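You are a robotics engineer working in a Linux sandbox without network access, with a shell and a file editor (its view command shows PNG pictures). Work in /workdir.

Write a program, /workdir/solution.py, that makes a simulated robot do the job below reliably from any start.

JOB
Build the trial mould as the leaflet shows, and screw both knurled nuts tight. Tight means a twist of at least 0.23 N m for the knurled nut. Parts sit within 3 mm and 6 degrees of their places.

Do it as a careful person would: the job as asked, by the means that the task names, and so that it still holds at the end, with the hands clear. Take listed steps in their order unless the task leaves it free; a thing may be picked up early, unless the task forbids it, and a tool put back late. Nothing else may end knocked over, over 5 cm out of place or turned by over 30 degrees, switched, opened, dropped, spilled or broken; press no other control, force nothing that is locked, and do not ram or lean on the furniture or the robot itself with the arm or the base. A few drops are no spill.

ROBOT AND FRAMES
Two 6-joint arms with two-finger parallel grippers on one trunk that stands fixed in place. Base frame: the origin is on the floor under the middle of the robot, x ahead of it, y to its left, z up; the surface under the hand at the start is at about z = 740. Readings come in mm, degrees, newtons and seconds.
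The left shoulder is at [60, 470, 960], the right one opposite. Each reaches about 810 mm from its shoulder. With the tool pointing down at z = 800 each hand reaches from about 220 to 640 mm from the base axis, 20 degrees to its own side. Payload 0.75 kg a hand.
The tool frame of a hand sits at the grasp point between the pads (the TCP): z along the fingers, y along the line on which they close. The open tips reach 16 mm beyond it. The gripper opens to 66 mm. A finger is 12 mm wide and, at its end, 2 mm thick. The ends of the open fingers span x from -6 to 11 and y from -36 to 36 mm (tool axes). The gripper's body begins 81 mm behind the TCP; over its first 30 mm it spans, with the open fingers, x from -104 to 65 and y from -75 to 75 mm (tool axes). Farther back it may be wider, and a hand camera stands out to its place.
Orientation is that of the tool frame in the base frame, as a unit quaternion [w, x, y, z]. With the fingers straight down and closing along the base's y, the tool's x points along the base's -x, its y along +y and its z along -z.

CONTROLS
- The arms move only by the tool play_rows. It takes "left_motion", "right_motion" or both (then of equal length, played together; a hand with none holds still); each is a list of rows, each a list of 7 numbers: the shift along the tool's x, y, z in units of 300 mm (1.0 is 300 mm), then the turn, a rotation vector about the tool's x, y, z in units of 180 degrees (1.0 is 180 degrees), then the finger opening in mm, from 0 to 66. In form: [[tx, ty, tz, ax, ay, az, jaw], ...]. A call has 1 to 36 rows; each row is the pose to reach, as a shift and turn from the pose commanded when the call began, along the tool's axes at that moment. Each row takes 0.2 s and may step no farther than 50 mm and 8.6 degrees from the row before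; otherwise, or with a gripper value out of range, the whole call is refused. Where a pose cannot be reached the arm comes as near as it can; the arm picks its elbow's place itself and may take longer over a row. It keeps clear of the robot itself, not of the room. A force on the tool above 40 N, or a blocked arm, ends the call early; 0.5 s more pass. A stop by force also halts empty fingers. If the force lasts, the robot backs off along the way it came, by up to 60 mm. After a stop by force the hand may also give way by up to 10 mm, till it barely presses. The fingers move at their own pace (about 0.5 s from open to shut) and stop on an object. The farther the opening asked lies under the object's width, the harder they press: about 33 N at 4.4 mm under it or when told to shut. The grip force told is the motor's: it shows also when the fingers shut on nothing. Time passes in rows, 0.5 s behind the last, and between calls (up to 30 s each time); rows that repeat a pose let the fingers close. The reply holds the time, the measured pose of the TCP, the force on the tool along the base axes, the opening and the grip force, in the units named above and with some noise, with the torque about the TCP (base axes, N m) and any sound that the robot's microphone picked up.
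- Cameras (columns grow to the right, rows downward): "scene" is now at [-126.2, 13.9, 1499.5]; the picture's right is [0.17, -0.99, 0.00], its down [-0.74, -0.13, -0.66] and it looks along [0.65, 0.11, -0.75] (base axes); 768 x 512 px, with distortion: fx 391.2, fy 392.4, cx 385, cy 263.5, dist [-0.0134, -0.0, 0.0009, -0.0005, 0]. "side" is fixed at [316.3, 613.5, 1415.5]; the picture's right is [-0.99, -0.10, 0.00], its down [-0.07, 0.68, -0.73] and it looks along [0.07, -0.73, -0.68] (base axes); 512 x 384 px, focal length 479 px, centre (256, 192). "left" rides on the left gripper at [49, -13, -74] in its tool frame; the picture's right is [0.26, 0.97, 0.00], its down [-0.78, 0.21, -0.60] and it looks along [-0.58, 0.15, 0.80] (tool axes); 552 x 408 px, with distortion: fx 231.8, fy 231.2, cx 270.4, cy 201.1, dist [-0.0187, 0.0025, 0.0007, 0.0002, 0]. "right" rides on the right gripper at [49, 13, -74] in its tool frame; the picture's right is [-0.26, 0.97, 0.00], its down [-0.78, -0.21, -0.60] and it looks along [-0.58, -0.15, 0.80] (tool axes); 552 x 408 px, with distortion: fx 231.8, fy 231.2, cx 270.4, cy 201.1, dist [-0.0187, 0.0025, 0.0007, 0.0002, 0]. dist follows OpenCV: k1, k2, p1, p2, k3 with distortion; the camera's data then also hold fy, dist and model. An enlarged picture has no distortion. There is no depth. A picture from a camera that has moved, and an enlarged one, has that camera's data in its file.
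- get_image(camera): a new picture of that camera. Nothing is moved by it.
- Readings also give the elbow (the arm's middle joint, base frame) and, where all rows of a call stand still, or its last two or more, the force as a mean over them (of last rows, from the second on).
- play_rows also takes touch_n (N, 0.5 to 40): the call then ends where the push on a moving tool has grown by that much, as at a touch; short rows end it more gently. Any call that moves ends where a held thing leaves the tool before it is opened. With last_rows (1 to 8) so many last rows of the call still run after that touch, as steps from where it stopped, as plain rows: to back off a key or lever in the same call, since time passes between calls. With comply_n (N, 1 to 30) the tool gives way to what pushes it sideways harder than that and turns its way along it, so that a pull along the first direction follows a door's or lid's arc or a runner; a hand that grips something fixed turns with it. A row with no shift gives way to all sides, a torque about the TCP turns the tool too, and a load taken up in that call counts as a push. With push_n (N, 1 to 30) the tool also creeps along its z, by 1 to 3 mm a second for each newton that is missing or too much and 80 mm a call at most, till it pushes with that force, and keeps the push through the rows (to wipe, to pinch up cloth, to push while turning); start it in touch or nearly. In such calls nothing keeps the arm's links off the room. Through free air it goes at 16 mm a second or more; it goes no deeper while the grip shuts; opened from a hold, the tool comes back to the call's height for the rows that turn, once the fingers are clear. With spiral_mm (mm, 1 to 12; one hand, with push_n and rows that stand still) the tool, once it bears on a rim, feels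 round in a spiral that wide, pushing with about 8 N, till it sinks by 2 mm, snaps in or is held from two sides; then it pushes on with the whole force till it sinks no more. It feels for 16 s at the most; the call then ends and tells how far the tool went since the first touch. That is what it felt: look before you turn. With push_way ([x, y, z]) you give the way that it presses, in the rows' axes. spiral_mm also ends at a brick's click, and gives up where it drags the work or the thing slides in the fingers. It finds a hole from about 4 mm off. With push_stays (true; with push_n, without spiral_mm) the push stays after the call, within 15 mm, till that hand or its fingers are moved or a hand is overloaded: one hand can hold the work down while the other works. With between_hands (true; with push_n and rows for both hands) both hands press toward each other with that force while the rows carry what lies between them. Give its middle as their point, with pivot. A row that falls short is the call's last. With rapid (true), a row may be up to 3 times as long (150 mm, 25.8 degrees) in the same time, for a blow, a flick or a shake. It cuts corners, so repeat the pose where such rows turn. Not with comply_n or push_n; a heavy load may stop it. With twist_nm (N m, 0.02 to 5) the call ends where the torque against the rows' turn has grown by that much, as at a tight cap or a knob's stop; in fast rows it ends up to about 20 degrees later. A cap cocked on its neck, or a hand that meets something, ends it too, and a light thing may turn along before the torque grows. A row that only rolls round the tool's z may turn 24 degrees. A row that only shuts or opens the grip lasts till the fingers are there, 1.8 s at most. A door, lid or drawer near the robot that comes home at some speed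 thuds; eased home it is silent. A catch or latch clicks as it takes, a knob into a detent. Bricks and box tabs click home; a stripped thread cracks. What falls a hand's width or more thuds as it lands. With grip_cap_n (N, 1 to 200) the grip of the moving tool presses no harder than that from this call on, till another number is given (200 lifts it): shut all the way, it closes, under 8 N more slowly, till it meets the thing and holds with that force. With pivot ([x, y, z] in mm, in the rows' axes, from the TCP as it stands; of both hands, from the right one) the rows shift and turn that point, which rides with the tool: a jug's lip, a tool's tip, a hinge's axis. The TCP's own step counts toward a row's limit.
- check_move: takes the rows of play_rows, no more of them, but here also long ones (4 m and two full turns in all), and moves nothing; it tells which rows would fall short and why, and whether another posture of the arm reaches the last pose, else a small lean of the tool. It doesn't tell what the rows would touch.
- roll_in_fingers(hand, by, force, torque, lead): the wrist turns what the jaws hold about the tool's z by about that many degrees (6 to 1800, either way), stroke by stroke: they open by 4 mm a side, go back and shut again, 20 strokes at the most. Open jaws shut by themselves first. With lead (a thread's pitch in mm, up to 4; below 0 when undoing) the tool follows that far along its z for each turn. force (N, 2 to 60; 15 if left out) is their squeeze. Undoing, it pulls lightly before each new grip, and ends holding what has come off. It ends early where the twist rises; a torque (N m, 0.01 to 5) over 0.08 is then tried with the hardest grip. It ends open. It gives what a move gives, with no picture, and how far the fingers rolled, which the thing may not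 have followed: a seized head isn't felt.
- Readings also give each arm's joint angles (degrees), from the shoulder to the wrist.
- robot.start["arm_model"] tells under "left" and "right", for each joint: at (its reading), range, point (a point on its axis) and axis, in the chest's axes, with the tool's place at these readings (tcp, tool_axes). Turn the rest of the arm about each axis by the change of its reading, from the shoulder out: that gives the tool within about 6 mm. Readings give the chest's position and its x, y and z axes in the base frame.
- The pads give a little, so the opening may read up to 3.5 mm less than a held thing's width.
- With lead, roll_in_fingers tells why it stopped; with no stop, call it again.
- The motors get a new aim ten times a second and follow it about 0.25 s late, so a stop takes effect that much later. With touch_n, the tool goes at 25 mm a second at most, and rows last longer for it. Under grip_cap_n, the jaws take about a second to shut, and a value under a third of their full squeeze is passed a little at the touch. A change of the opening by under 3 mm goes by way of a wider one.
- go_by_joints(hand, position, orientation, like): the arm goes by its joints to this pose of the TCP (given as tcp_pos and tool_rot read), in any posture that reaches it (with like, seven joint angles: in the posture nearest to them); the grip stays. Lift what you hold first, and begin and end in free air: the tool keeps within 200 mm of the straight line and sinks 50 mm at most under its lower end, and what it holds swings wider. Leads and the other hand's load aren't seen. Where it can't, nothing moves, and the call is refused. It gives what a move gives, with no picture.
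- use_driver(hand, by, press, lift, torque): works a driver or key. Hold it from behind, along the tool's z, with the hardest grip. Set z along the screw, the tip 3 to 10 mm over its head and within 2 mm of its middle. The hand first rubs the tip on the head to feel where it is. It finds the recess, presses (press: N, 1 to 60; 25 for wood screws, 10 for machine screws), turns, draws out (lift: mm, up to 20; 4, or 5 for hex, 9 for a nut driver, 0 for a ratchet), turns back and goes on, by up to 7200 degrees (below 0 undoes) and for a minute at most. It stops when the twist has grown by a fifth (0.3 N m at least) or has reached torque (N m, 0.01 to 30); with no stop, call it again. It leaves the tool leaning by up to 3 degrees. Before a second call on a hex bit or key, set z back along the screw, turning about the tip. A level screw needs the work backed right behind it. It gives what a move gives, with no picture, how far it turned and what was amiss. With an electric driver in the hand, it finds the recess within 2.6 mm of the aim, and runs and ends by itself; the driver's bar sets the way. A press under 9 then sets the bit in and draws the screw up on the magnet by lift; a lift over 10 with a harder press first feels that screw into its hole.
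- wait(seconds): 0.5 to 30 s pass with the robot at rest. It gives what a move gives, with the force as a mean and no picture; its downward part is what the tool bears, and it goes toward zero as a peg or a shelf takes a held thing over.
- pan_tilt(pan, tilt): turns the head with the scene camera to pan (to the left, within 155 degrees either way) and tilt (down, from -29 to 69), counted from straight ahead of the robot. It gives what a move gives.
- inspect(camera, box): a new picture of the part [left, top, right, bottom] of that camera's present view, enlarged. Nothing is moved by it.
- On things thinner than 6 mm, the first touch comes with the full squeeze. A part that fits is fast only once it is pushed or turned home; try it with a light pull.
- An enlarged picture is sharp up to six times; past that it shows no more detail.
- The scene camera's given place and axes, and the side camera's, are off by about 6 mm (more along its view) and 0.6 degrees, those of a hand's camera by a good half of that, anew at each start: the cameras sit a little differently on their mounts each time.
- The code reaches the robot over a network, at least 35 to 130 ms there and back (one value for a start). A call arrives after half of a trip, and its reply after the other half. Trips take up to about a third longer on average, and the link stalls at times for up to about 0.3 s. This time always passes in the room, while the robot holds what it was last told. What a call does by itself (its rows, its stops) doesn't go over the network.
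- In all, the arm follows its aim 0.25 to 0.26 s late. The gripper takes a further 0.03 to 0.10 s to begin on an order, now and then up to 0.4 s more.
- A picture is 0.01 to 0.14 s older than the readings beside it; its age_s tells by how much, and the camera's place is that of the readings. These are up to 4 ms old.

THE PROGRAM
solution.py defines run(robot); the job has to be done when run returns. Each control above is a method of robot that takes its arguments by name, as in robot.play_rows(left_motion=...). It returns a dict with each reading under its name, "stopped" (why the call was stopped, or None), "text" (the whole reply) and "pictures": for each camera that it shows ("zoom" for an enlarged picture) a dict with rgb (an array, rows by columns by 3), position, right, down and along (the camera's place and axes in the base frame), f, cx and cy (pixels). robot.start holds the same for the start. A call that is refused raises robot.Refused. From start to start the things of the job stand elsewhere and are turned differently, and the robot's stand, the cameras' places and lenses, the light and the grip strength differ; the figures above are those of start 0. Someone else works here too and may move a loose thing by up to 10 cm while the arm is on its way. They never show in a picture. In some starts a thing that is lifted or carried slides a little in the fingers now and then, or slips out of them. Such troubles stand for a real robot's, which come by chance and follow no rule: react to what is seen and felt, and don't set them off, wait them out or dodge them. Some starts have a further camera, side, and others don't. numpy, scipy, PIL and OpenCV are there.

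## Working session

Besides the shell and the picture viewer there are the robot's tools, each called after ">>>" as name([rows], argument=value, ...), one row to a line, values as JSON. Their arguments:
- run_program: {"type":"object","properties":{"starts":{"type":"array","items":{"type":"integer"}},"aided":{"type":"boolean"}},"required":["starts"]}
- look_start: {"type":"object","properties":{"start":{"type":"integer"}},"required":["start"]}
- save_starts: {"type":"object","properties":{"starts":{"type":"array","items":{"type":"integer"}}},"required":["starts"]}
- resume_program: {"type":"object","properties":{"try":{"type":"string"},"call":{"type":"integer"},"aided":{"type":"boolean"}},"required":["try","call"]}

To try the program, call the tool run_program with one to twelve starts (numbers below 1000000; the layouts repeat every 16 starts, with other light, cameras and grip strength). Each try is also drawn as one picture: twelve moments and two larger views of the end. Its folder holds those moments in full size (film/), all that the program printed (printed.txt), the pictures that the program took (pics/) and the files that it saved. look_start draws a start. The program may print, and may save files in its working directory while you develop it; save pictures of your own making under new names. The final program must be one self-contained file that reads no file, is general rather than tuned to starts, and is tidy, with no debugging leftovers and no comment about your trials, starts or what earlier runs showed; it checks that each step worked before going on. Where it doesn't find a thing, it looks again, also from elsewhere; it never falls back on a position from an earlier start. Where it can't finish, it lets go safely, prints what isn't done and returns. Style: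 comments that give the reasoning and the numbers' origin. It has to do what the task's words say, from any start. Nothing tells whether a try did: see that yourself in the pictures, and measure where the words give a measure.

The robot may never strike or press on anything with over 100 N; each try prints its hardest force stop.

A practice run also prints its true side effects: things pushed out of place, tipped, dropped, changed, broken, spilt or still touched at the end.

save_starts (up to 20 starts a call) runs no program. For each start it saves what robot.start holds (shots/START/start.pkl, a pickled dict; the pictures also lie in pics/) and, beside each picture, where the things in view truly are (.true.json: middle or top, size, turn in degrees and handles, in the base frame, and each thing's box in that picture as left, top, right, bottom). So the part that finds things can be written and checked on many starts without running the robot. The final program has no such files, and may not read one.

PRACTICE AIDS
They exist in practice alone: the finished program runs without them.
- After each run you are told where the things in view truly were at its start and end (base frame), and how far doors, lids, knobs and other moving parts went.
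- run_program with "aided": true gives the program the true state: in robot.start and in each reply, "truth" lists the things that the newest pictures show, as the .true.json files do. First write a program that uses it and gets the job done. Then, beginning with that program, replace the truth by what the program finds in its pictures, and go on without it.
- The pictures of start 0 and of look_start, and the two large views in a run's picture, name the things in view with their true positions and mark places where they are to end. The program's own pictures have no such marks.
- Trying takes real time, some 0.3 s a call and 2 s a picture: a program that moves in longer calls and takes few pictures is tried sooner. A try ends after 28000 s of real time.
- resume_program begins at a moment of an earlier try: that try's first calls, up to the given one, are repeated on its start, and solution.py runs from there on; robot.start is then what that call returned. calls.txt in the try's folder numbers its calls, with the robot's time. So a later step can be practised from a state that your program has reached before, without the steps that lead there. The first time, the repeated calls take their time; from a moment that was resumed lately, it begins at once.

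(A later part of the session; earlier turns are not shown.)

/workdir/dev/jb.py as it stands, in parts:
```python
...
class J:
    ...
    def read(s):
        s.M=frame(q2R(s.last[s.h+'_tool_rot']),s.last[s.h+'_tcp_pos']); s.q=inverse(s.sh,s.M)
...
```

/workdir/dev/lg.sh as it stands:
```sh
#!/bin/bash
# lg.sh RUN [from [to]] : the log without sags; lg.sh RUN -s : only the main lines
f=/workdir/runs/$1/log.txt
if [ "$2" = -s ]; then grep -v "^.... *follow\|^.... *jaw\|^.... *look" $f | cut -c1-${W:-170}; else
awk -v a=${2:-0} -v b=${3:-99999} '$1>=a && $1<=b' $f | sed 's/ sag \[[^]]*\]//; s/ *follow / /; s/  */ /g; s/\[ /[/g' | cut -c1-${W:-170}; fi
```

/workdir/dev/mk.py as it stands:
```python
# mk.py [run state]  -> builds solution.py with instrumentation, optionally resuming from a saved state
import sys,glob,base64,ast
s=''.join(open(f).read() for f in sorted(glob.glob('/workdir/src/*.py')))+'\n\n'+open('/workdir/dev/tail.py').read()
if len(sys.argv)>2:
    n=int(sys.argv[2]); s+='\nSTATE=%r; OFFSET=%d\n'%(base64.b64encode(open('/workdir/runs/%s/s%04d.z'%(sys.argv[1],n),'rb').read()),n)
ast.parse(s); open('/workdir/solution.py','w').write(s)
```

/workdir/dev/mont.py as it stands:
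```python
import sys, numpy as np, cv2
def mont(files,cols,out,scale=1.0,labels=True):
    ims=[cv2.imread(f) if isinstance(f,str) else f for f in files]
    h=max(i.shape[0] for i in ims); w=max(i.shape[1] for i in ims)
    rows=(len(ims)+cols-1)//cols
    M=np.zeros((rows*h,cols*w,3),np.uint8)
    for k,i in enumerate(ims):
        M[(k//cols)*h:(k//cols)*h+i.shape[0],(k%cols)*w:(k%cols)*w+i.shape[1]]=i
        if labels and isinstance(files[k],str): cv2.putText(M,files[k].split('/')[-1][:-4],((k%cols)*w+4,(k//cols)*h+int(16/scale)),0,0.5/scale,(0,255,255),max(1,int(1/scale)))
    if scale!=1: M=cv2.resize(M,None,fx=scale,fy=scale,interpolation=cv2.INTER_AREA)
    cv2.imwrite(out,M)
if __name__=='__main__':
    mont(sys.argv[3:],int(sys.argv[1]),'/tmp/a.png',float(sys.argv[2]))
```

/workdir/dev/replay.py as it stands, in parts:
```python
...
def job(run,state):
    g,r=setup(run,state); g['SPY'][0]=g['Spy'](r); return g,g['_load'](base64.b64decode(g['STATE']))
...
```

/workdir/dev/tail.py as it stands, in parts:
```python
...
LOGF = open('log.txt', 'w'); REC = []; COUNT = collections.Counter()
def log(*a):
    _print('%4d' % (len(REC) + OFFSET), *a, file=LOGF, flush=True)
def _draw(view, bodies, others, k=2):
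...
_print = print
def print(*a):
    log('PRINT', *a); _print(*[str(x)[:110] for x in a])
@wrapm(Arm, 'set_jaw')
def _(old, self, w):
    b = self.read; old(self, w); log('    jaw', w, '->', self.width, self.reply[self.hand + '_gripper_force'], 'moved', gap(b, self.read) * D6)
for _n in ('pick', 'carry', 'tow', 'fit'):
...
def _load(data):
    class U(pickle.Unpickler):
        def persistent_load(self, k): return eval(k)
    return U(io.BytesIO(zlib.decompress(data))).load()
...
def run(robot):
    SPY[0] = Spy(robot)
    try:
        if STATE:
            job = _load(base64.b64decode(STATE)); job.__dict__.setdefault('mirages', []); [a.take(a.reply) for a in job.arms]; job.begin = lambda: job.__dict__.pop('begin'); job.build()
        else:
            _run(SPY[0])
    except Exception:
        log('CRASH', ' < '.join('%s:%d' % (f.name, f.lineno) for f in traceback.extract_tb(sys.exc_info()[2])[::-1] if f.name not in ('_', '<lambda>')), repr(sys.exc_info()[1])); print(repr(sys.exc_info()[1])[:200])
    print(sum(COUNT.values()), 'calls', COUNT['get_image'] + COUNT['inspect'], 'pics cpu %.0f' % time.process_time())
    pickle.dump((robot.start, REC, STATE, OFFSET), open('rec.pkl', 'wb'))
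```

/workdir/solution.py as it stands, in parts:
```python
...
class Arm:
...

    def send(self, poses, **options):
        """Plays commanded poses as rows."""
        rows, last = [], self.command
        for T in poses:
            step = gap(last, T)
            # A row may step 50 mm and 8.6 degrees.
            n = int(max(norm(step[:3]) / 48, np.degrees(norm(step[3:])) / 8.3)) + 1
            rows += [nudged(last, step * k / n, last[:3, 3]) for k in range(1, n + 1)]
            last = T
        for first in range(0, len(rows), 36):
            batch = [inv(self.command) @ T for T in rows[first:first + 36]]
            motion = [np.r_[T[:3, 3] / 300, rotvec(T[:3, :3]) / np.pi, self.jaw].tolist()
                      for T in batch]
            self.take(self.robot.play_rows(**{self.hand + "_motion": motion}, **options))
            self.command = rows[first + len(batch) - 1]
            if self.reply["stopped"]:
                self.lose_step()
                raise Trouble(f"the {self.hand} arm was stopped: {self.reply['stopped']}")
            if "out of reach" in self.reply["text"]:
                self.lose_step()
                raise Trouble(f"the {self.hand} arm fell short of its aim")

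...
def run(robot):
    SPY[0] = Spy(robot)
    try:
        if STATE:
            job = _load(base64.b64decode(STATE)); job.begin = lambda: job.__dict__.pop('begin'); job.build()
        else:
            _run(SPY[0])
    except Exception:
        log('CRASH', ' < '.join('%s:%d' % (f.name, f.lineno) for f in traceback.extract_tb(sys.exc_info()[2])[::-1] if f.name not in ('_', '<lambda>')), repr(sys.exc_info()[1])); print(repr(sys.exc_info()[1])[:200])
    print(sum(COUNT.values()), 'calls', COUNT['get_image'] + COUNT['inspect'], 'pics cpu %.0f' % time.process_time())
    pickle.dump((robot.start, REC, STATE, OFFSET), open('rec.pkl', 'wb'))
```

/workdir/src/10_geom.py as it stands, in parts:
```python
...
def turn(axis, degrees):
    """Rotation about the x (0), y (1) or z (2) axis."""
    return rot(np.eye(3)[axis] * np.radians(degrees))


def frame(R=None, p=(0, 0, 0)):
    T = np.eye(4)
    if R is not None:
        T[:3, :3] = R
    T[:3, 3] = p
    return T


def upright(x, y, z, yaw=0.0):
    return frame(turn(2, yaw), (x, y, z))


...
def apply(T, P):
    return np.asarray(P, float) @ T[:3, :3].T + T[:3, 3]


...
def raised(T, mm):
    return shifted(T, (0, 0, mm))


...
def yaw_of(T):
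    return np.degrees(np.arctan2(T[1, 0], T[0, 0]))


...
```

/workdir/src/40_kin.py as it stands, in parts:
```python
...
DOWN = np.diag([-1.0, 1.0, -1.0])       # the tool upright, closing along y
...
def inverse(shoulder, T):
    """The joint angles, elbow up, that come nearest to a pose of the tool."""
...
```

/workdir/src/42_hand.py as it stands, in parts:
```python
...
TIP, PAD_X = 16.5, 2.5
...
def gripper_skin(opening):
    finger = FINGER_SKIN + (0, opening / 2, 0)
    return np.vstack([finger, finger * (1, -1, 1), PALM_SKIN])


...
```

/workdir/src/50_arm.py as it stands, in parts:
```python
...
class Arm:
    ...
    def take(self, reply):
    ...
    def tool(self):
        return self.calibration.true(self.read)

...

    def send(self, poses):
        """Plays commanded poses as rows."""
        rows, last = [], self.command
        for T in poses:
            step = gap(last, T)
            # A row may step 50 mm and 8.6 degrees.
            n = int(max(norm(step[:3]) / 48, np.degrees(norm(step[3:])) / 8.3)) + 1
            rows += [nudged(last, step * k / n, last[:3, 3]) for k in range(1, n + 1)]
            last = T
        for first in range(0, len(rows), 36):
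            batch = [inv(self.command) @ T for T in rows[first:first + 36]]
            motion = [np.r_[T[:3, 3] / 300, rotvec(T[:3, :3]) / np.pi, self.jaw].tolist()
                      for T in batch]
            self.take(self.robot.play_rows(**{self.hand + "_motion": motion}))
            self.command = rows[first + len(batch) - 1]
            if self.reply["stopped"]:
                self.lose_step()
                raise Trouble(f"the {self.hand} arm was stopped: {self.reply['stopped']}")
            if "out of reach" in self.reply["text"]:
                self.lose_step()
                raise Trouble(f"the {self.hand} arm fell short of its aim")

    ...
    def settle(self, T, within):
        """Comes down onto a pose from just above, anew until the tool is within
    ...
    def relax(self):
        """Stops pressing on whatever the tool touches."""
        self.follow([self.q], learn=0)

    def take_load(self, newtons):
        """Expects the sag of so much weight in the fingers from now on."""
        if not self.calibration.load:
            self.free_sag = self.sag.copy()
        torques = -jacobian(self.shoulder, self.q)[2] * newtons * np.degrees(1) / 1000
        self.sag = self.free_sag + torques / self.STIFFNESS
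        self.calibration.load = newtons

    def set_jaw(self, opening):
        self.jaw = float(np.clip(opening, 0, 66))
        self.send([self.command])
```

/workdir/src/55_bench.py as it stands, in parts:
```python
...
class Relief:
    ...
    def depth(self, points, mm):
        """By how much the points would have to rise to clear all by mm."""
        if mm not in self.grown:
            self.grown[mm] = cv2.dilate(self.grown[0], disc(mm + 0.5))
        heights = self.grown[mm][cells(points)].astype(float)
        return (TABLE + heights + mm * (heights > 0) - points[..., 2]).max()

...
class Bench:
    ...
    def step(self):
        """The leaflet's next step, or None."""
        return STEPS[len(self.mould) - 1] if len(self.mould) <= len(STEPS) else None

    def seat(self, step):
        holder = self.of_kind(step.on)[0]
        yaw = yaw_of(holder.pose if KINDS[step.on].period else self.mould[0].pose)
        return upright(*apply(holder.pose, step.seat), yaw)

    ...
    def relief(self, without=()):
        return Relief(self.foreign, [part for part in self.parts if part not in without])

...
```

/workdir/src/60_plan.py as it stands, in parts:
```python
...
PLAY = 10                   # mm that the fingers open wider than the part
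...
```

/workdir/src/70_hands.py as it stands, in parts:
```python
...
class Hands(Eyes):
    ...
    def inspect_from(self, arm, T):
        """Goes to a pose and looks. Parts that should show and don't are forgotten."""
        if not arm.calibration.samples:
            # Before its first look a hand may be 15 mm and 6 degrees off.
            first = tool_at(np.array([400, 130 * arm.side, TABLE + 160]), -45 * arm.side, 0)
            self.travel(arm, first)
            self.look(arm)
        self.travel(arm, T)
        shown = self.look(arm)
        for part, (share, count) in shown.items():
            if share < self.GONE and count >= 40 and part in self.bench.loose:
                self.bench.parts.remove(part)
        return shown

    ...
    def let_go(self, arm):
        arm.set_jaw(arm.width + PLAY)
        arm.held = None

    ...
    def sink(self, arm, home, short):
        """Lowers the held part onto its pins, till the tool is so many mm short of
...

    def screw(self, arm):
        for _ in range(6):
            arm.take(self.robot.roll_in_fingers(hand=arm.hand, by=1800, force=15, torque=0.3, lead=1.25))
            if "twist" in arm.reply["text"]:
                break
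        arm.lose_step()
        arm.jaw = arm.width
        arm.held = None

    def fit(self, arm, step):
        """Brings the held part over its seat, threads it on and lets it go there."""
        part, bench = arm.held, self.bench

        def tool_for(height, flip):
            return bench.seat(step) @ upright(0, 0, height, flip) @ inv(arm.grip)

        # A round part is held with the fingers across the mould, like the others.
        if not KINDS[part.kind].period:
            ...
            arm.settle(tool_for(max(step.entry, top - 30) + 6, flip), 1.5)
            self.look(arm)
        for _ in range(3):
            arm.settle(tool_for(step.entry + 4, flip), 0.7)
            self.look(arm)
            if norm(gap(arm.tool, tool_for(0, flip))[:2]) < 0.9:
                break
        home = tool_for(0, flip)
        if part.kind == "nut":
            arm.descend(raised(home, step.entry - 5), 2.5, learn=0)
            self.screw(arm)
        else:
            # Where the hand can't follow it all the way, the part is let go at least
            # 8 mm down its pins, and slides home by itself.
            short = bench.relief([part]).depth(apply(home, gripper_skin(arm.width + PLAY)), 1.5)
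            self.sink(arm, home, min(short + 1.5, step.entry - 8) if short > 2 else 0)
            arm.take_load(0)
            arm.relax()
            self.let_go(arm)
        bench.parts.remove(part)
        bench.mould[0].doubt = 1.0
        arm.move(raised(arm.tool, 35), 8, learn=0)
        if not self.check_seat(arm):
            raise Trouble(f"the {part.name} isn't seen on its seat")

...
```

>>> resume_program(try="016_start1", call=312, aided=true)

```text
start 1: the program crashed; ended at 517 s after 0 calls; force stops 0; side effects: none; picture: runs/017_start1/film.png
truly, at the start (base frame, mm): mould base plate middle [510.0, 38.0, 796.0], turned -72.0 degrees; ejector plate middle [323.0, 302.0, 770.0], turned 130.0 degrees; core plate middle [427.0, 258.0, 749.0], turned -98.0 degrees; cavity plate middle [533.0, 228.0, 750.0], turned -77.0 degrees; riser block middle [335.0, 182.0, 756.0], turned -68.0 degrees; return spring middle [292.0, -154.0, 750.0], turned -139.0 degrees; copper insert middle [395.0, -85.0, 750.0], turned -109.0 degrees; guide bush middle [599.0, -209.0, 753.0], turned 84.0 degrees; riser block middle [332.0, -217.0, 756.0], turned 30.0 degrees; return spring middle [388.0, 94.0, 750.0], turned 145.0 degrees; copper insert middle [484.0, -192.0, 750.0], turned -46.0 degrees; guide bush middle [281.0, 73.0, 753.0], turned 140.0 degrees; sprue bush middle [345.0, 63.0, 755.0], turned -110.0 degrees; locating ring middle [294.0, -57.0, 745.0], turned 23.0 degrees; knurled nut middle [463.0, -91.0, 748.0], turned -7.0 degrees; knurled nut middle [336.0, 9.0, 748.0], turned 16.0 degrees
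truly, at the end (base frame, mm): mould base plate middle [453.0, 169.0, 796.0], turned -74.0 degrees; ejector plate middle [452.0, 169.0, 786.0], turned 107.0 degrees; core plate middle [453.0, 169.0, 797.0], turned -74.0 degrees; cavity plate middle [533.0, 228.0, 750.0], turned -77.0 degrees; riser block middle [438.0, 217.0, 772.0], turned -74.0 degrees; return spring middle [468.0, 173.0, 778.0], turned -90.0 degrees; copper insert middle [448.0, 189.0, 806.0], turned 106.0 degrees; guide bush middle [599.0, -209.0, 753.0], turned 84.0 degrees; riser block middle [466.0, 122.0, 772.0], turned -74.0 degrees; return spring middle [437.0, 165.0, 778.0], turned 71.0 degrees; copper insert middle [459.0, 149.0, 806.0], turned -74.0 degrees; guide bush middle [288.0, 222.0, 753.0], turned 140.0 degrees; sprue bush middle [345.0, 63.0, 755.0], turned -110.0 degrees; locating ring middle [294.0, -57.0, 745.0], turned 23.0 degrees; knurled nut middle [463.0, -91.0, 748.0], turned -7.0 degrees; knurled nut middle [336.0, 9.0, 748.0], turned 16.0 degrees
 2108, in _
    _save(self, 's%04d.z' % (len(REC) + OFFSET)); return old(self)
                                                         ~~~^^^^^^
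  File "solution.py", line 1952, in advance
    self.pick(arm, part, hold)
    ~~~~~~~~~^^^^^^^^^^^^^^^^^
  File "solution.py", line 2041, in <lambda>
    setattr(cls, name, lambda self, *a, **k: f(old, self, *a, **k))
                                             ~^^^^^^^^^^^^^^^^^^^^
  File "solution.py", line 2089, in _
    log(_n.upper(), *[x.kind if isinstance(x, (Part, Step)) else x.hand if isinstance(x, Arm) else
    ~~~^^^^^^^^^^^^^^^^^^^^^^^^^^^^^^^^^^^^^^^^^^^^^^^^^^^^^^^^^^^^^^^^^^^^^^^^^^^^^^^^^^^^^^^^^^^
                      'tilt %d at %s' % (round(180 - lean_of(x.tool)), x.tool[:3, 3]) if isinstance(x, Hold) else
                      ^^^^^^^^^^^^^^^^^^^^^^^^^^^^^^^^^^^^^^^^^^^^^^^^^^^^^^^^^^^^^^^^^^^^^^^^^^^^^^^^^^^^^^^^^^^
                      'to %s' % x.pose[:2, 3] if isinstance(x, Shift) else '%d steps to %s %d' % (len(x.poses), x.poses[-1][:2, 3], yaw_of(x.poses[-1])) if isinstance(x, Tow) else x for x in a])
                      ^^^^^^^^^^^^^^^^^^^^^^^^^^^^^^^^^^^^^^^^^^^^^^^^^^^^^^^^^^^^^^^^^^^^^^^^^^^^^^^^^^^^^^^^^^^^^^^^^^^^^^^^^^^^^^^^^^^^^^^^^^^^^^^^^^^^^^^^^^^^^^^^^^^^^^^^^^^^^^^^^^^^^^^^^^^^
  File "solution.py", line 2014, in log
    print('%4d' % (len(REC) + OFFSET), *a, file=LOGF, flush=True)
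    ~~~~~^^^^^^^^^^^^^^^^^^^^^^^^^^^^^^^^^^^^^^^^^^^^^^^^^^^^^^^^
TypeError: print() got an unexpected keyword argument 'file'

During handling of the above exception, another exception occurred:

Traceback (most recent call last):
  File "solution.py", line 2118, in run
    log('CRASH', ' < '.join('%s:%d' % (f.name, f.lineno) for f in traceback.extract_tb(sys.exc_info()[2])[::-1] if f.name not in ('_', '<lambda>')), repr(sys.exc_info()[1])); print(repr(sys.exc_info()[1])[:200])
    ~~~^^^^^^^^^^^^^^^^^^^^^^^^^^^^^^^^^^^^^^^^^^^^^^^^^^^^^^^^^^^^^^^^^^^^^^^^^^^^^^^^^^^^^^^^^^^^^^^^^^^^^^^^^^^^^^^^^^^^^^^^^^^^^^^^^^^^^^^^^^^^^^^^^^^^^^^^^^^^^^^^^^^^^^
  File "solution.py", line 2014, in log
    print('%4d' % (len(REC) + OFFSET), *a, file=LOGF, flush=True)
    ~~~~~^^^^^^^^^^^^^^^^^^^^^^^^^^^^^^^^^^^^^^^^^^^^^^^^^^^^^^^^
TypeError: print() got an unexpected keyword argument 'file'
```

```bash
cd /workdir; python - <<'E'
p='dev/tail.py'; s=open(p).read()
s=s.replace("    print('%4d' % (len(REC) + OFFSET), *a, file=LOGF, flush=True)","    _print('%4d' % (len(REC) + OFFSET), *a, file=LOGF, flush=True)")
s=s.replace("job = _load(base64.b64decode(STATE)); job.begin","job = _load(base64.b64decode(STATE)); job.__dict__.setdefault('mirages', []); [a.take(a.reply) for a in job.arms]; job.begin")
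open(p,'w').write(s)
E
python dev/mk.py 016_start1 312; python dev/replay.py 016_start1 312 | tail -3; tail -3 /tmp/rp/log.txt | cut -c1-200
```

```text
RuntimeError('replay ends: wanted play_rows, have get_image')
15 calls 3 pics cpu 3
 327 CRASH call:15 < call:23 < send:107 < follow:124 < settle:145 < fit:225 < advance:106 < build:147 < run:107 RuntimeError('replay ends: wanted play_rows, have get_image')
 327 PRINT RuntimeError('replay ends: wanted play_rows, have get_image')
 327 PRINT 15 calls 3 pics cpu 3
```

>>> resume_program(try="016_start1", call=312, aided=true)

```text
start 1: the program ran to its end; ended at 1098 s after 218 calls; force stops 0; side effects: none; picture: runs/018_start1/film.png
truly, at the start (base frame, mm): mould base plate middle [510.0, 38.0, 796.0], turned -72.0 degrees; ejector plate middle [323.0, 302.0, 770.0], turned 130.0 degrees; core plate middle [427.0, 258.0, 749.0], turned -98.0 degrees; cavity plate middle [533.0, 228.0, 750.0], turned -77.0 degrees; riser block middle [335.0, 182.0, 756.0], turned -68.0 degrees; return spring middle [292.0, -154.0, 750.0], turned -139.0 degrees; copper insert middle [395.0, -85.0, 750.0], turned -109.0 degrees; guide bush middle [599.0, -209.0, 753.0], turned 84.0 degrees; riser block middle [332.0, -217.0, 756.0], turned 30.0 degrees; return spring middle [388.0, 94.0, 750.0], turned 145.0 degrees; copper insert middle [484.0, -192.0, 750.0], turned -46.0 degrees; guide bush middle [281.0, 73.0, 753.0], turned 140.0 degrees; sprue bush middle [345.0, 63.0, 755.0], turned -110.0 degrees; locating ring middle [294.0, -57.0, 745.0], turned 23.0 degrees; knurled nut middle [463.0, -91.0, 748.0], turned -7.0 degrees; knurled nut middle [336.0, 9.0, 748.0], turned 16.0 degrees
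truly, at the end (base frame, mm): mould base plate middle [451.0, 167.0, 796.0], turned -73.0 degrees; ejector plate middle [451.0, 167.0, 786.0], turned 108.0 degrees; core plate middle [451.0, 167.0, 797.0], turned -72.0 degrees; cavity plate middle [452.0, 166.0, 816.0], turned -73.0 degrees; riser block middle [436.0, 215.0, 772.0], turned -72.0 degrees; copper insert middle [445.0, 187.0, 806.0], turned 107.0 degrees; guide bush middle [467.0, 119.0, 823.0], turned -148.0 degrees; riser block middle [467.0, 119.0, 772.0], turned -72.0 degrees; copper insert middle [458.0, 146.0, 806.0], turned -73.0 degrees; guide bush middle [437.0, 214.0, 823.0], turned 2.0 degrees; sprue bush middle [452.0, 166.0, 825.0], turned -127.0 degrees; locating ring middle [452.0, 166.0, 831.0], turned -38.0 degrees; knurled nut middle [463.0, -91.0, 748.0], turned -7.0 degrees; knurled nut middle [436.0, 215.0, 851.0], turned 132.0 degrees; blue hose middle [362.0, -395.0, 744.0]; blue coupler middle [471.0, -481.0, 748.0], turned -90.0 degrees
the knurled nut isn't seen on its seat
the left arm was stopped: stopped in row 4 (left hand): the held thing left the tool; the commanded pose is no
the left arm was stopped: stopped in row 5 (left hand): the held thing left the tool; the commanded pose is no
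there is no way to move the knurled nut
there is no way to move the knurled nut
218 calls 43 pics cpu 30
```

```bash
cd /workdir; W=420 dev/lg.sh 018_start1 -s | sed 's/left joints allow[^/]*\/ //'
```

```text
 312 PICK left cavity tilt 0 at [537.3 222.3 759.5]
 319 FIT left cavity
 333   STIR 5 at 76.3 moved [ 1.  -0.1  1.  -0.4 -0.5 -0.6]
 335   PECK off [ 0.2 -0.2 -2.9  0.1 -0.2 -0.2]
 336   sunk cavity from [-0.   0.4 49.2] short 0.0 [ 0.7 -0.3  1.7  0.1 -0.3 -0.6]
 340   on pins 0.83 [ 0.8 -0.8  0.2 -0.   0.2 -0.7]
 340 PICK left bush tilt 0 at [293.1 215.5 774. ]
 347 FIT left bush
 370   sunk bush from [ 0.2 -0.2 45.2] short 0.0 [ 0.5  0.4  0.2  0.  -0.1  0.1]
 374   on pins 0.71 [ 0.7 -0.1 -2.   0.5  0.6 -0. ]
 374 CARRY bush to [300.  40.]
 374 PICK right bush tilt 12 at [ 606.1 -212.3  775.4]
 391 PICK left bush tilt 0 at [299.5  43.  774. ]
 401 FIT left bush
 417   sunk bush from [ 0.6  0.1 47.1] short 0.0 [ 0.3 -0.7  0.5 -0.1  0.2  0.2]
 421   on pins 0.67 [-0.1 -0.4 -0.4  0.1 -0.1 -0. ]
 421 PICK left sprue tilt 0 at [350.9  56.  775. ]
 427 FIT left sprue
 438   sunk sprue from [-0.6 -0.7 19.2] short 0.0 [-0.4 -0.2  0.7 -0.1 -0.3  0. ]
 442   on pins 0.66 [-0.1 -0.4 -0.6  0.4  0.4 -0. ]
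 442 CARRY ring to [300.  60.]
 442 PICK left ring tilt 12 at [298.8 -62.9 759.9]
 456 PICK left ring tilt 0 at [301.1  56.4 758.5]
 465 FIT left ring
 473   sunk ring from [-0.7 -0.4 18.7] short 0.0 [-0.3 -0.8  0.6 -0.1 -0.1 -0. ]
 477   on pins 0.69 [-0.2  0.1  0.8  0.5 -0.  -0. ]
 477 PICK left nut tilt 0 at [342.1   1.7 764.5]
 483 FIT left nut
 489 roll_in_fingers {'hand': 'left', 'by': 1800, 'force': 15, 'torque': 0.3, 'lead': 1.25} STOP None | fingers rolled: 113.0 / strokes: 5
 490 roll_in_fingers {'hand': 'left', 'by': 1800, 'force': 15, 'torque': 0.3, 'lead': 1.25} STOP None | fingers rolled: 21.0 / strokes: 3
 491 roll_in_fingers {'hand': 'left', 'by': 1800, 'force': 15, 'torque': 0.3, 'lead': 1.25} STOP None | fingers rolled: 64.0 / strokes: 2
 492 roll_in_fingers {'hand': 'left', 'by': 1800, 'force': 15, 'torque': 0.3, 'lead': 1.25} STOP the twist at the wrist rose to the torque asked for | fingers rolled: 19.0 / strokes: 3 / stopped: the twist at the wrist rose to the torque asked for
 494   on pins 0.62 [ 0.4 -1.7  6.9  0.5  0.  -0. ]
 494 PRINT the knurled nut isn't seen on its seat
 494 SURVEY []
 499   surveyed []
 499 PICK left nut tilt 0 at [445.1 208.3 867.4]
 506 FIT left nut
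 507 play_rows {} STOP stopped in row 4 (left hand): the held thing left the tool; the commanded pose is now the measured one | stopped in row 4 (left hand): the held thing left the tool; the commanded pose is now the measured one
 507 PRINT the left arm was stopped: stopped in row 4 (left hand): the held thing left the tool; the commanded pose is now the measured one
 507 SURVEY []
 515   on pins 0.64 [-0.4  0.8  8.4  0.1  0.  -0. ]
 515   surveyed []
 515 PICK left nut tilt 0 at [443.3 209.6 868.9]
 522 play_rows {} STOP stopped in row 5 (left hand): the held thing left the tool; the commanded pose is now the measured one | stopped in row 5 (left hand): the held thing left the tool; the commanded pose is now the measured one
 522 PRINT the left arm was stopped: stopped in row 5 (left hand): the held thing left the tool; the commanded pose is now the measured one
 522 SURVEY []
 528   find nut 0.48 [631.   94.4 740. ] 0
 528   surveyed []
 528 PRINT there is no way to move the knurled nut
 528 SURVEY []
 530   surveyed []
 530 PRINT there is no way to move the knurled nut
 530 PRINT 218 calls 43 pics cpu 30
```

```bash
cd /workdir; dev/lg.sh 018_start1 483 494 | cut -c1-140| grep -v roll_in; python - <<'E'
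import pickle,numpy as np
start,rec,st,off=pickle.load(open('runs/018_start1/rec.pkl','rb'))
for i in range(487,494):
    n,k,r=rec[i-off]
    print(i+1,n,[ (t['centre'],t['yaw'],t['tilt'],t['foot_top_z']) for t in r.get('truth',[]) if 'nut' in t['name'] and t['centre'][2]>800])
    if n=='roll_in_fingers': print('   ',' | '.join(l for l in r['text'].split('\n') if not l.startswith(('right','chest','head','left_elbow'))), [k for k in r if not k.startswith(('left','right'))])
E
grep -n "48[89]\|49[0-3] " runs/018_start1/calls.txt | head; python dev/mont.py 2 0.6 runs/018_start1/v048*.jpg runs/018_start1/v0494.jpg
```

```text
 483 l 5 to [337. 4. 785.] miss [1.3 -1.6 -1.5 -0. -0.2 -0.5] F [1.4 -3.7 -4.7] w 25.9
 483 FIT left nut
 484 l 14 to [438. 218. 893.] miss [-1.2 4.3 3.5 0. 0. 0.2] F [0.4 -0.2 1.5] w 25.9
 485 look l innov [0. -0.1 0.5 0. 0.1 -0. ] grip [-0.2 -0.1 -0.4 -0. 0.5 -0. ] held 0.64/73 CO86/59 BA70/145 RI88/57 CA82/114 BU74/54 BU69/3
 486 l 6 to [439. 215. 878.] miss [0.3 0.1 0.2 0.1 0.1 0.1] F [0.6 -0.3 1.7] w 25.9
 487 look l innov [-0.2 0.1 -0.4 0. 0.1 -0. ] grip [-0. -0.1 -0.4 -0. -0.8 0. ] held 0.58/77 CO86/65 BA71/152 RI88/59 CA82/120 BU71/55 BU71/
 488 l 4 to [439. 214. 870.] miss [-0. -0.2 0.6 -0.1 0.1 0. ] F [0.2 -0.2 1.3] w 25.9
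 493 l 5 to [440. 214. 869.] miss [-0.1 -0.1 -2.2 0.1 -0. 0.1] F [0.5 -0.2 -3.9] w 65.9
 494 look l innov [0.1 -0.1 -1.4 -0.2 -0. 0. ] grip CO21/39 BA38/218 RI47/34 bl90/29 nu58/38 CA67/191 BU26/84 BU63/52 SP71/87 RI56/133
 494 on pins 0.62 [0.4 -1.7 6.9 0.5 0. -0. ]
 494 PRINT the knurled nut isn't seen on its seat
 494 SURVEY []
488 play_rows [([439.0, 217.0, 854.0], 2.0, 0, [846.0, 863.0])]
489 roll_in_fingers [([439.0, 217.0, 852.0], -107.0, 0, [843.0, 860.0])]
    time: 844.5 | left_tcp_pos: [440.8, 213.8, 850.8] | left_tool_rot: [-0.017, 0.964, -0.266, -0.002] | left_ft_force: [1.8, -2.0, 1.2] | left_mean force: [1.2, -0.11, 1.91] | left_wrist_torque: [0.02, 0.04, 0.02] | left_gripper_width: 65.9 | left_gripper_force: 0.1 | left_joint angles: [34.7, 29.1, 0.0, 89.3, -2.0, 62.5, -175.2] | fingers rolled: 113.0 | strokes: 5 ['stopped', 'text', 'time', 'chest position', 'chest axes', 'head pan, tilt', 'fingers rolled', 'strokes', 'truth', 'pictures']
490 roll_in_fingers [([439.0, 216.0, 851.0], -128.0, 0, [843.0, 860.0])]
    time: 920.4 | left_tcp_pos: [443.1, 221.8, 851.0] | left_tool_rot: [-0.024, 0.996, 0.091, -0.002] | left_ft_force: [-1.4, 3.4, 2.5] | left_mean force: [-1.21, 2.84, 1.81] | left_wrist_torque: [0.01, 0.0, 0.13] | left_gripper_width: 65.4 | left_gripper_force: 0.1 | left_joint angles: [33.8, 29.3, 0.0, 89.0, -2.2, 63.6, -134.9] | fingers rolled: 21.0 | strokes: 3 ['stopped', 'text', 'time', 'chest position', 'chest axes', 'head pan, tilt', 'fingers rolled', 'strokes', 'truth', 'pictures']
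491 roll_in_fingers [([440.0, 215.0, 851.0], -177.0, 0, [843.0, 860.0])]
    time: 981.4 | left_tcp_pos: [445.7, 225.2, 844.4] | left_tool_rot: [-0.025, 0.987, 0.162, 0.005] | left_ft_force: [-0.3, 5.2, 1.3] | left_mean force: [-0.37, 4.12, 2.4] | left_wrist_torque: [0.1, 0.05, 0.0] | left_gripper_width: 65.5 | left_gripper_force: 0.1 | left_joint angles: [33.5, 29.7, 0.0, 89.7, -2.8, 62.1, -126.6] | fingers rolled: 64.0 | strokes: 2 ['stopped', 'text', 'time', 'chest position', 'chest axes', 'head pan, tilt', 'fingers rolled', 'strokes', 'truth', 'pictures']
492 roll_in_fingers [([440.0, 214.0, 851.0], 136.0, 0, [843.0, 860.0])]
    time: 1047.0 | left_tcp_pos: [440.7, 213.7, 836.2] | left_tool_rot: [-0.02, 0.631, 0.775, 0.018] | left_ft_force: [-1.6, 0.5, -0.7] | left_mean force: [-0.53, 0.37, -0.24] | left_wrist_torque: [-0.02, -0.1, 0.05] | left_gripper_width: 65.9 | left_gripper_force: 0.0 | left_joint angles: [34.9, 31.3, 0.0, 88.7, -2.5, 62.3, -42.2] | fingers rolled: 19.0 | strokes: 3 | stopped: the twist at the wrist rose to the torque asked for ['stopped', 'text', 'time', 'chest position', 'chest axes', 'head pan, tilt', 'fingers rolled', 'strokes', 'truth', 'pictures']
493 play_rows [([440.0, 214.0, 851.0], 136.0, 0, [843.0, 860.0])]
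494 get_image [([440.0, 214.0, 851.0], 136.0, 0, [843.0, 860.0])]
292:292 488.5 s play_rows
488:488 781.1 s play_rows
489:489 844.5 s roll_in_fingers
490:490 920.4 s roll_in_fingers
491:491 981.4 s roll_in_fingers
492:492 1047.0 s roll_in_fingers
493:493 1048.6 s play_rows
```

View /tmp/a.png

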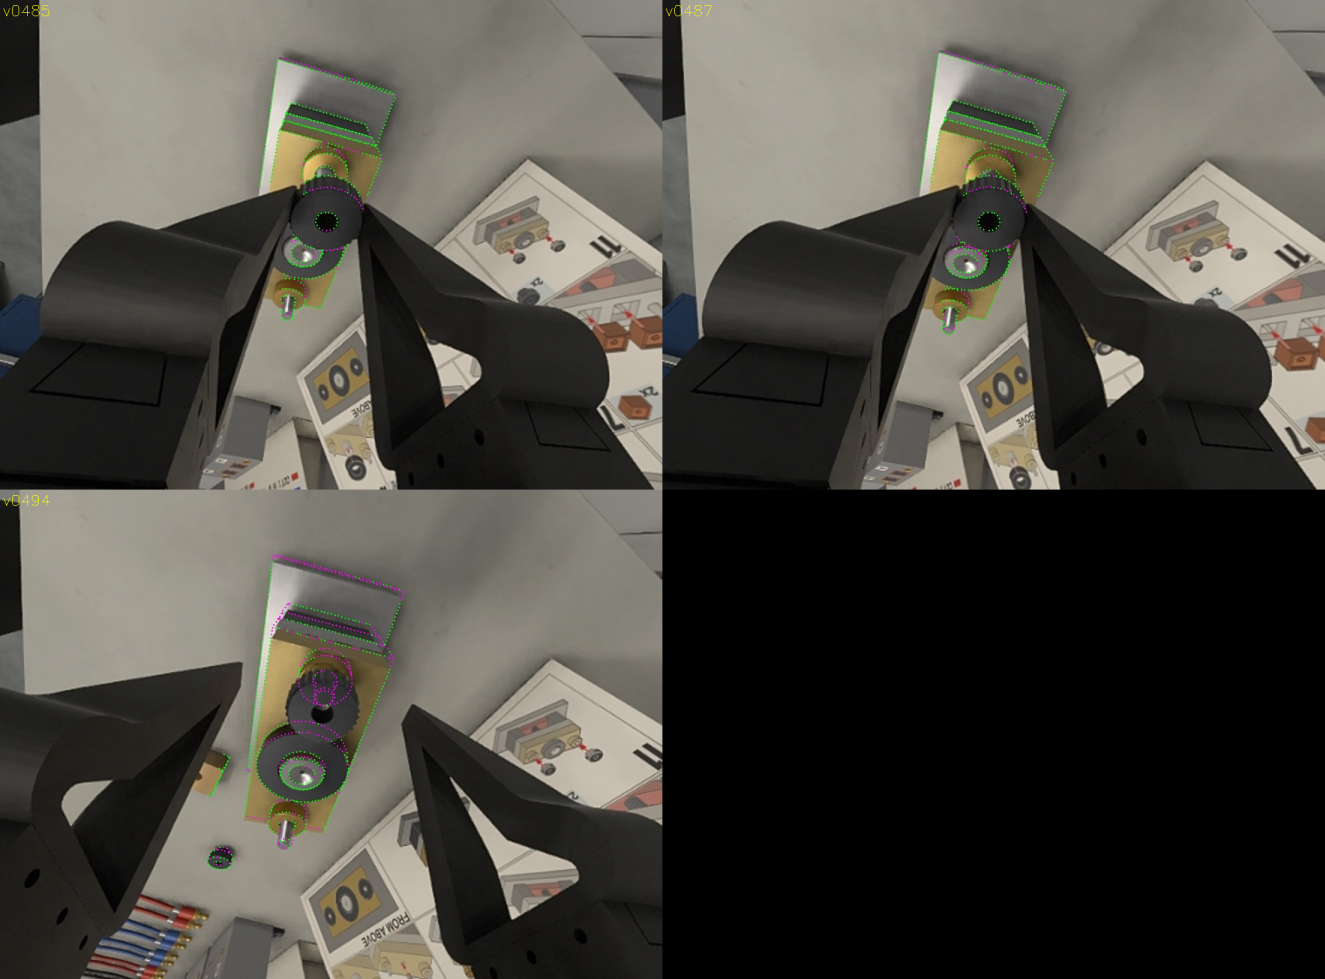

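```bash
cd /workdir
python - <<'E'
p='src/50_arm.py'; s=open(p).read()
s=s.replace('''            self.take(self.robot.play_rows(**{self.hand + "_motion": motion}))
''','''            self.take(self.robot.play_rows(**{self.hand + "_motion": motion}, **options))
''').replace("def send(self, poses):","def send(self, poses, **options):")
s=s.replace('''    def set_jaw(self, opening):
        self.jaw = float(np.clip(opening, 0, 66))
        self.send([self.command])''','''    def set_jaw(self, opening, **options):
        self.jaw = float(np.clip(opening, 0, 66))
        self.send([self.command], **options)

    def roll(self, degrees, step=8):
        """Turns the last joint alone, clockwise from above if the tool points down."""
        n = int(abs(degrees) / step) + 1
        self.send([self.command @ upright(0, 0, 0, degrees * k / n) for k in range(1, n + 1)])

    @property
    def twist(self):
        """The torque (N m) against a clockwise roll, with the joint's own friction."""
        return -self.read[:3, 2] @ self.reply[self.hand + "_wrist_torque"]

    @property
    def lag(self):
        """By how many degrees the roll trails its command."""
        return inverse(self.shoulder, self.command)[5] - self.q[5]''')
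open(p,'w').write(s)
p='src/70_hands.py'; s=open(p).read()
a=s.index("    def screw("); b=s.index("    def fit(")
s=s[:a]+'''    def screw(self, arm, seat):
        def note(what):
            log(what, 'roll %.1f lag %.2f twist %.2f' % (arm.q[5], arm.lag, arm.twist), arm.read[:3, 3], arm.reply[arm.hand + '_ft_force'], arm.width, arm.reply[arm.hand + '_gripper_force'],
                [(t['centre'], t['yaw']) for t in arm.reply['truth'] if 'nut' in t['name'] and t['centre'][2] > 800 or 'base' in t['name']])
        T = frame(arm.tool[:3, :3], seat[:3, 3] + (0, 0, TIP + 10))
        T = frame(turn(2, yaw_of(T) + 180) @ DOWN, T[:3, 3])
        arm.settle(T, 1.2)
        for stroke in range(10):
            arm.roll(-150 - arm.q[5])
            note('back')
            arm.set_jaw(15, grip_cap_n=12)
            arm.send([raised(arm.command, -4)])
            note('shut')
            for _ in range(2):
                arm.roll(150)
                note('turned')
            arm.set_jaw(38)
            arm.send([raised(arm.command, 4)])
        arm.roll(-100)
        arm.set_jaw(15, grip_cap_n=200)
        note('shut')
        for _ in range(14):
            arm.roll(1.5)
            note('tight')
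            if arm.twist > 0.6:
                break
        arm.set_jaw(38)
        note('open')
        raise SystemError

'''+s[b:]
a=s.index('        if part.kind == "nut":\n            arm.descend'); b=s.index("        bench.parts.remove(part)\n        bench.mould[0].doubt")
s=s[:a]+'''        # Where the hand can't follow it all the way, the part is let go at least
        # 8 mm down its pins, and slides home by itself.
        short = bench.relief([part]).depth(apply(home, gripper_skin(arm.width + PLAY)), 1.5)
        short = min(short + 1.5, step.entry - 8) if short > 2 else 0
        self.sink(arm, home, 8 if part.kind == "nut" else short)
        arm.take_load(0)
        arm.relax()
        self.let_go(arm)
        if part.kind == "nut":
            self.screw(arm, bench.seat(step))
'''+s[b:]
open(p,'w').write(s)
E
python dev/mk.py 018_start1 477
```

```text
(no output)
```

>>> resume_program(try="018_start1", call=477, aided=true)

```text
start 1: the program ran to its end; ended at 797 s after 19 calls; force stops 0; side effects: none; picture: runs/019_start1/film.png
truly, at the start (base frame, mm): mould base plate middle [510.0, 38.0, 796.0], turned -72.0 degrees; ejector plate middle [323.0, 302.0, 770.0], turned 130.0 degrees; core plate middle [427.0, 258.0, 749.0], turned -98.0 degrees; cavity plate middle [533.0, 228.0, 750.0], turned -77.0 degrees; riser block middle [335.0, 182.0, 756.0], turned -68.0 degrees; return spring middle [292.0, -154.0, 750.0], turned -139.0 degrees; copper insert middle [395.0, -85.0, 750.0], turned -109.0 degrees; guide bush middle [599.0, -209.0, 753.0], turned 84.0 degrees; riser block middle [332.0, -217.0, 756.0], turned 30.0 degrees; return spring middle [388.0, 94.0, 750.0], turned 145.0 degrees; copper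 insert middle [484.0, -192.0, 750.0], turned -46.0 degrees; guide bush middle [281.0, 73.0, 753.0], turned 140.0 degrees; sprue bush middle [345.0, 63.0, 755.0], turned -110.0 degrees; locating ring middle [294.0, -57.0, 745.0], turned 23.0 degrees; knurled nut middle [463.0, -91.0, 748.0], turned -7.0 degrees; knurled nut middle [336.0, 9.0, 748.0], turned 16.0 degrees
truly, at the end (base frame, mm): mould base plate middle [453.0, 169.0, 796.0], turned -74.0 degrees; ejector plate middle [452.0, 169.0, 786.0], turned 107.0 degrees; core plate middle [453.0, 169.0, 797.0], turned -74.0 degrees; cavity plate middle [453.0, 169.0, 816.0], turned -74.0 degrees; riser block middle [438.0, 217.0, 772.0], turned -74.0 degrees; copper insert middle [448.0, 189.0, 806.0], turned 106.0 degrees; guide bush middle [466.0, 121.0, 823.0], turned 159.0 degrees; riser block middle [466.0, 122.0, 772.0], turned -74.0 degrees; return spring middle [437.0, 165.0, 778.0], turned 71.0 degrees; copper insert middle [459.0, 149.0, 806.0], turned -74.0 degrees; guide bush middle [439.0, 218.0, 823.0], turned 118.0 degrees; sprue bush middle [453.0, 169.0, 825.0], turned -133.0 degrees; locating ring middle [453.0, 169.0, 831.0], turned 10.0 degrees; knurled nut middle [463.0, -91.0, 748.0], turned -7.0 degrees; knurled nut middle [439.0, 217.0, 852.0], turned 3.0 degrees; bush rest middle [398.0, 45.0, 750.0], turned -90.0 degrees
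TypeError("_() got an unexpected keyword argument 'grip_cap_n'")
19 calls 3 pics cpu 3
```

```bash
cd /workdir; sed -i "s/^def _(old, self, w):/def _(old, self, w, **k):/; s/b = self.read; old(self, w); log/b = self.read; old(self, w, **k); log/" dev/tail.py; python dev/mk.py 018_start1 477
```

```text
(no output)
```

>>> resume_program(try="018_start1", call=477, aided=true)

```text
start 1: the program ran to its end; ended at 1210 s after 188 calls; force stops 0; side effects: none; picture: runs/020_start1/film.png
truly, at the start (base frame, mm): mould base plate middle [510.0, 38.0, 796.0], turned -72.0 degrees; ejector plate middle [323.0, 302.0, 770.0], turned 130.0 degrees; core plate middle [427.0, 258.0, 749.0], turned -98.0 degrees; cavity plate middle [533.0, 228.0, 750.0], turned -77.0 degrees; riser block middle [335.0, 182.0, 756.0], turned -68.0 degrees; return spring middle [292.0, -154.0, 750.0], turned -139.0 degrees; copper insert middle [395.0, -85.0, 750.0], turned -109.0 degrees; guide bush middle [599.0, -209.0, 753.0], turned 84.0 degrees; riser block middle [332.0, -217.0, 756.0], turned 30.0 degrees; return spring middle [388.0, 94.0, 750.0], turned 145.0 degrees; copper insert middle [484.0, -192.0, 750.0], turned -46.0 degrees; guide bush middle [281.0, 73.0, 753.0], turned 140.0 degrees; sprue bush middle [345.0, 63.0, 755.0], turned -110.0 degrees; locating ring middle [294.0, -57.0, 745.0], turned 23.0 degrees; knurled nut middle [463.0, -91.0, 748.0], turned -7.0 degrees; knurled nut middle [336.0, 9.0, 748.0], turned 16.0 degrees
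truly, at the end (base frame, mm): mould base plate middle [446.0, 165.0, 796.0], turned -79.0 degrees; ejector plate middle [445.0, 165.0, 786.0], turned 101.0 degrees; core plate middle [446.0, 164.0, 797.0], turned -79.0 degrees; cavity plate middle [446.0, 165.0, 816.0], turned -80.0 degrees; riser block middle [436.0, 214.0, 772.0], turned -80.0 degrees; guide bush middle [455.0, 116.0, 823.0], turned 153.0 degrees; riser block middle [455.0, 116.0, 772.0], turned -79.0 degrees; return spring middle [430.0, 162.0, 778.0], turned 65.0 degrees; guide bush middle [437.0, 214.0, 823.0], turned 112.0 degrees; sprue bush middle [446.0, 165.0, 825.0], turned -134.0 degrees; locating ring middle [446.0, 165.0, 831.0], turned 24.0 degrees; knurled nut middle [455.0, 116.0, 844.0], turned -86.0 degrees; knurled nut middle [436.0, 214.0, 844.0], turned -20.0 degrees; blue hose middle [362.0, -395.0, 744.0]; blue coupler middle [471.0, -481.0, 748.0], turned -90.0 degrees; blue coupler middle [471.0, -416.0, 748.0], turned -90.0 degrees
the left arm was stopped: stopped in row 17 (left hand): the held thing left the tool; the commanded pose is n
the left arm was stopped: stopped in row 19 (left hand): the held thing left the tool; the commanded pose is n
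188 calls 14 pics cpu 9
```

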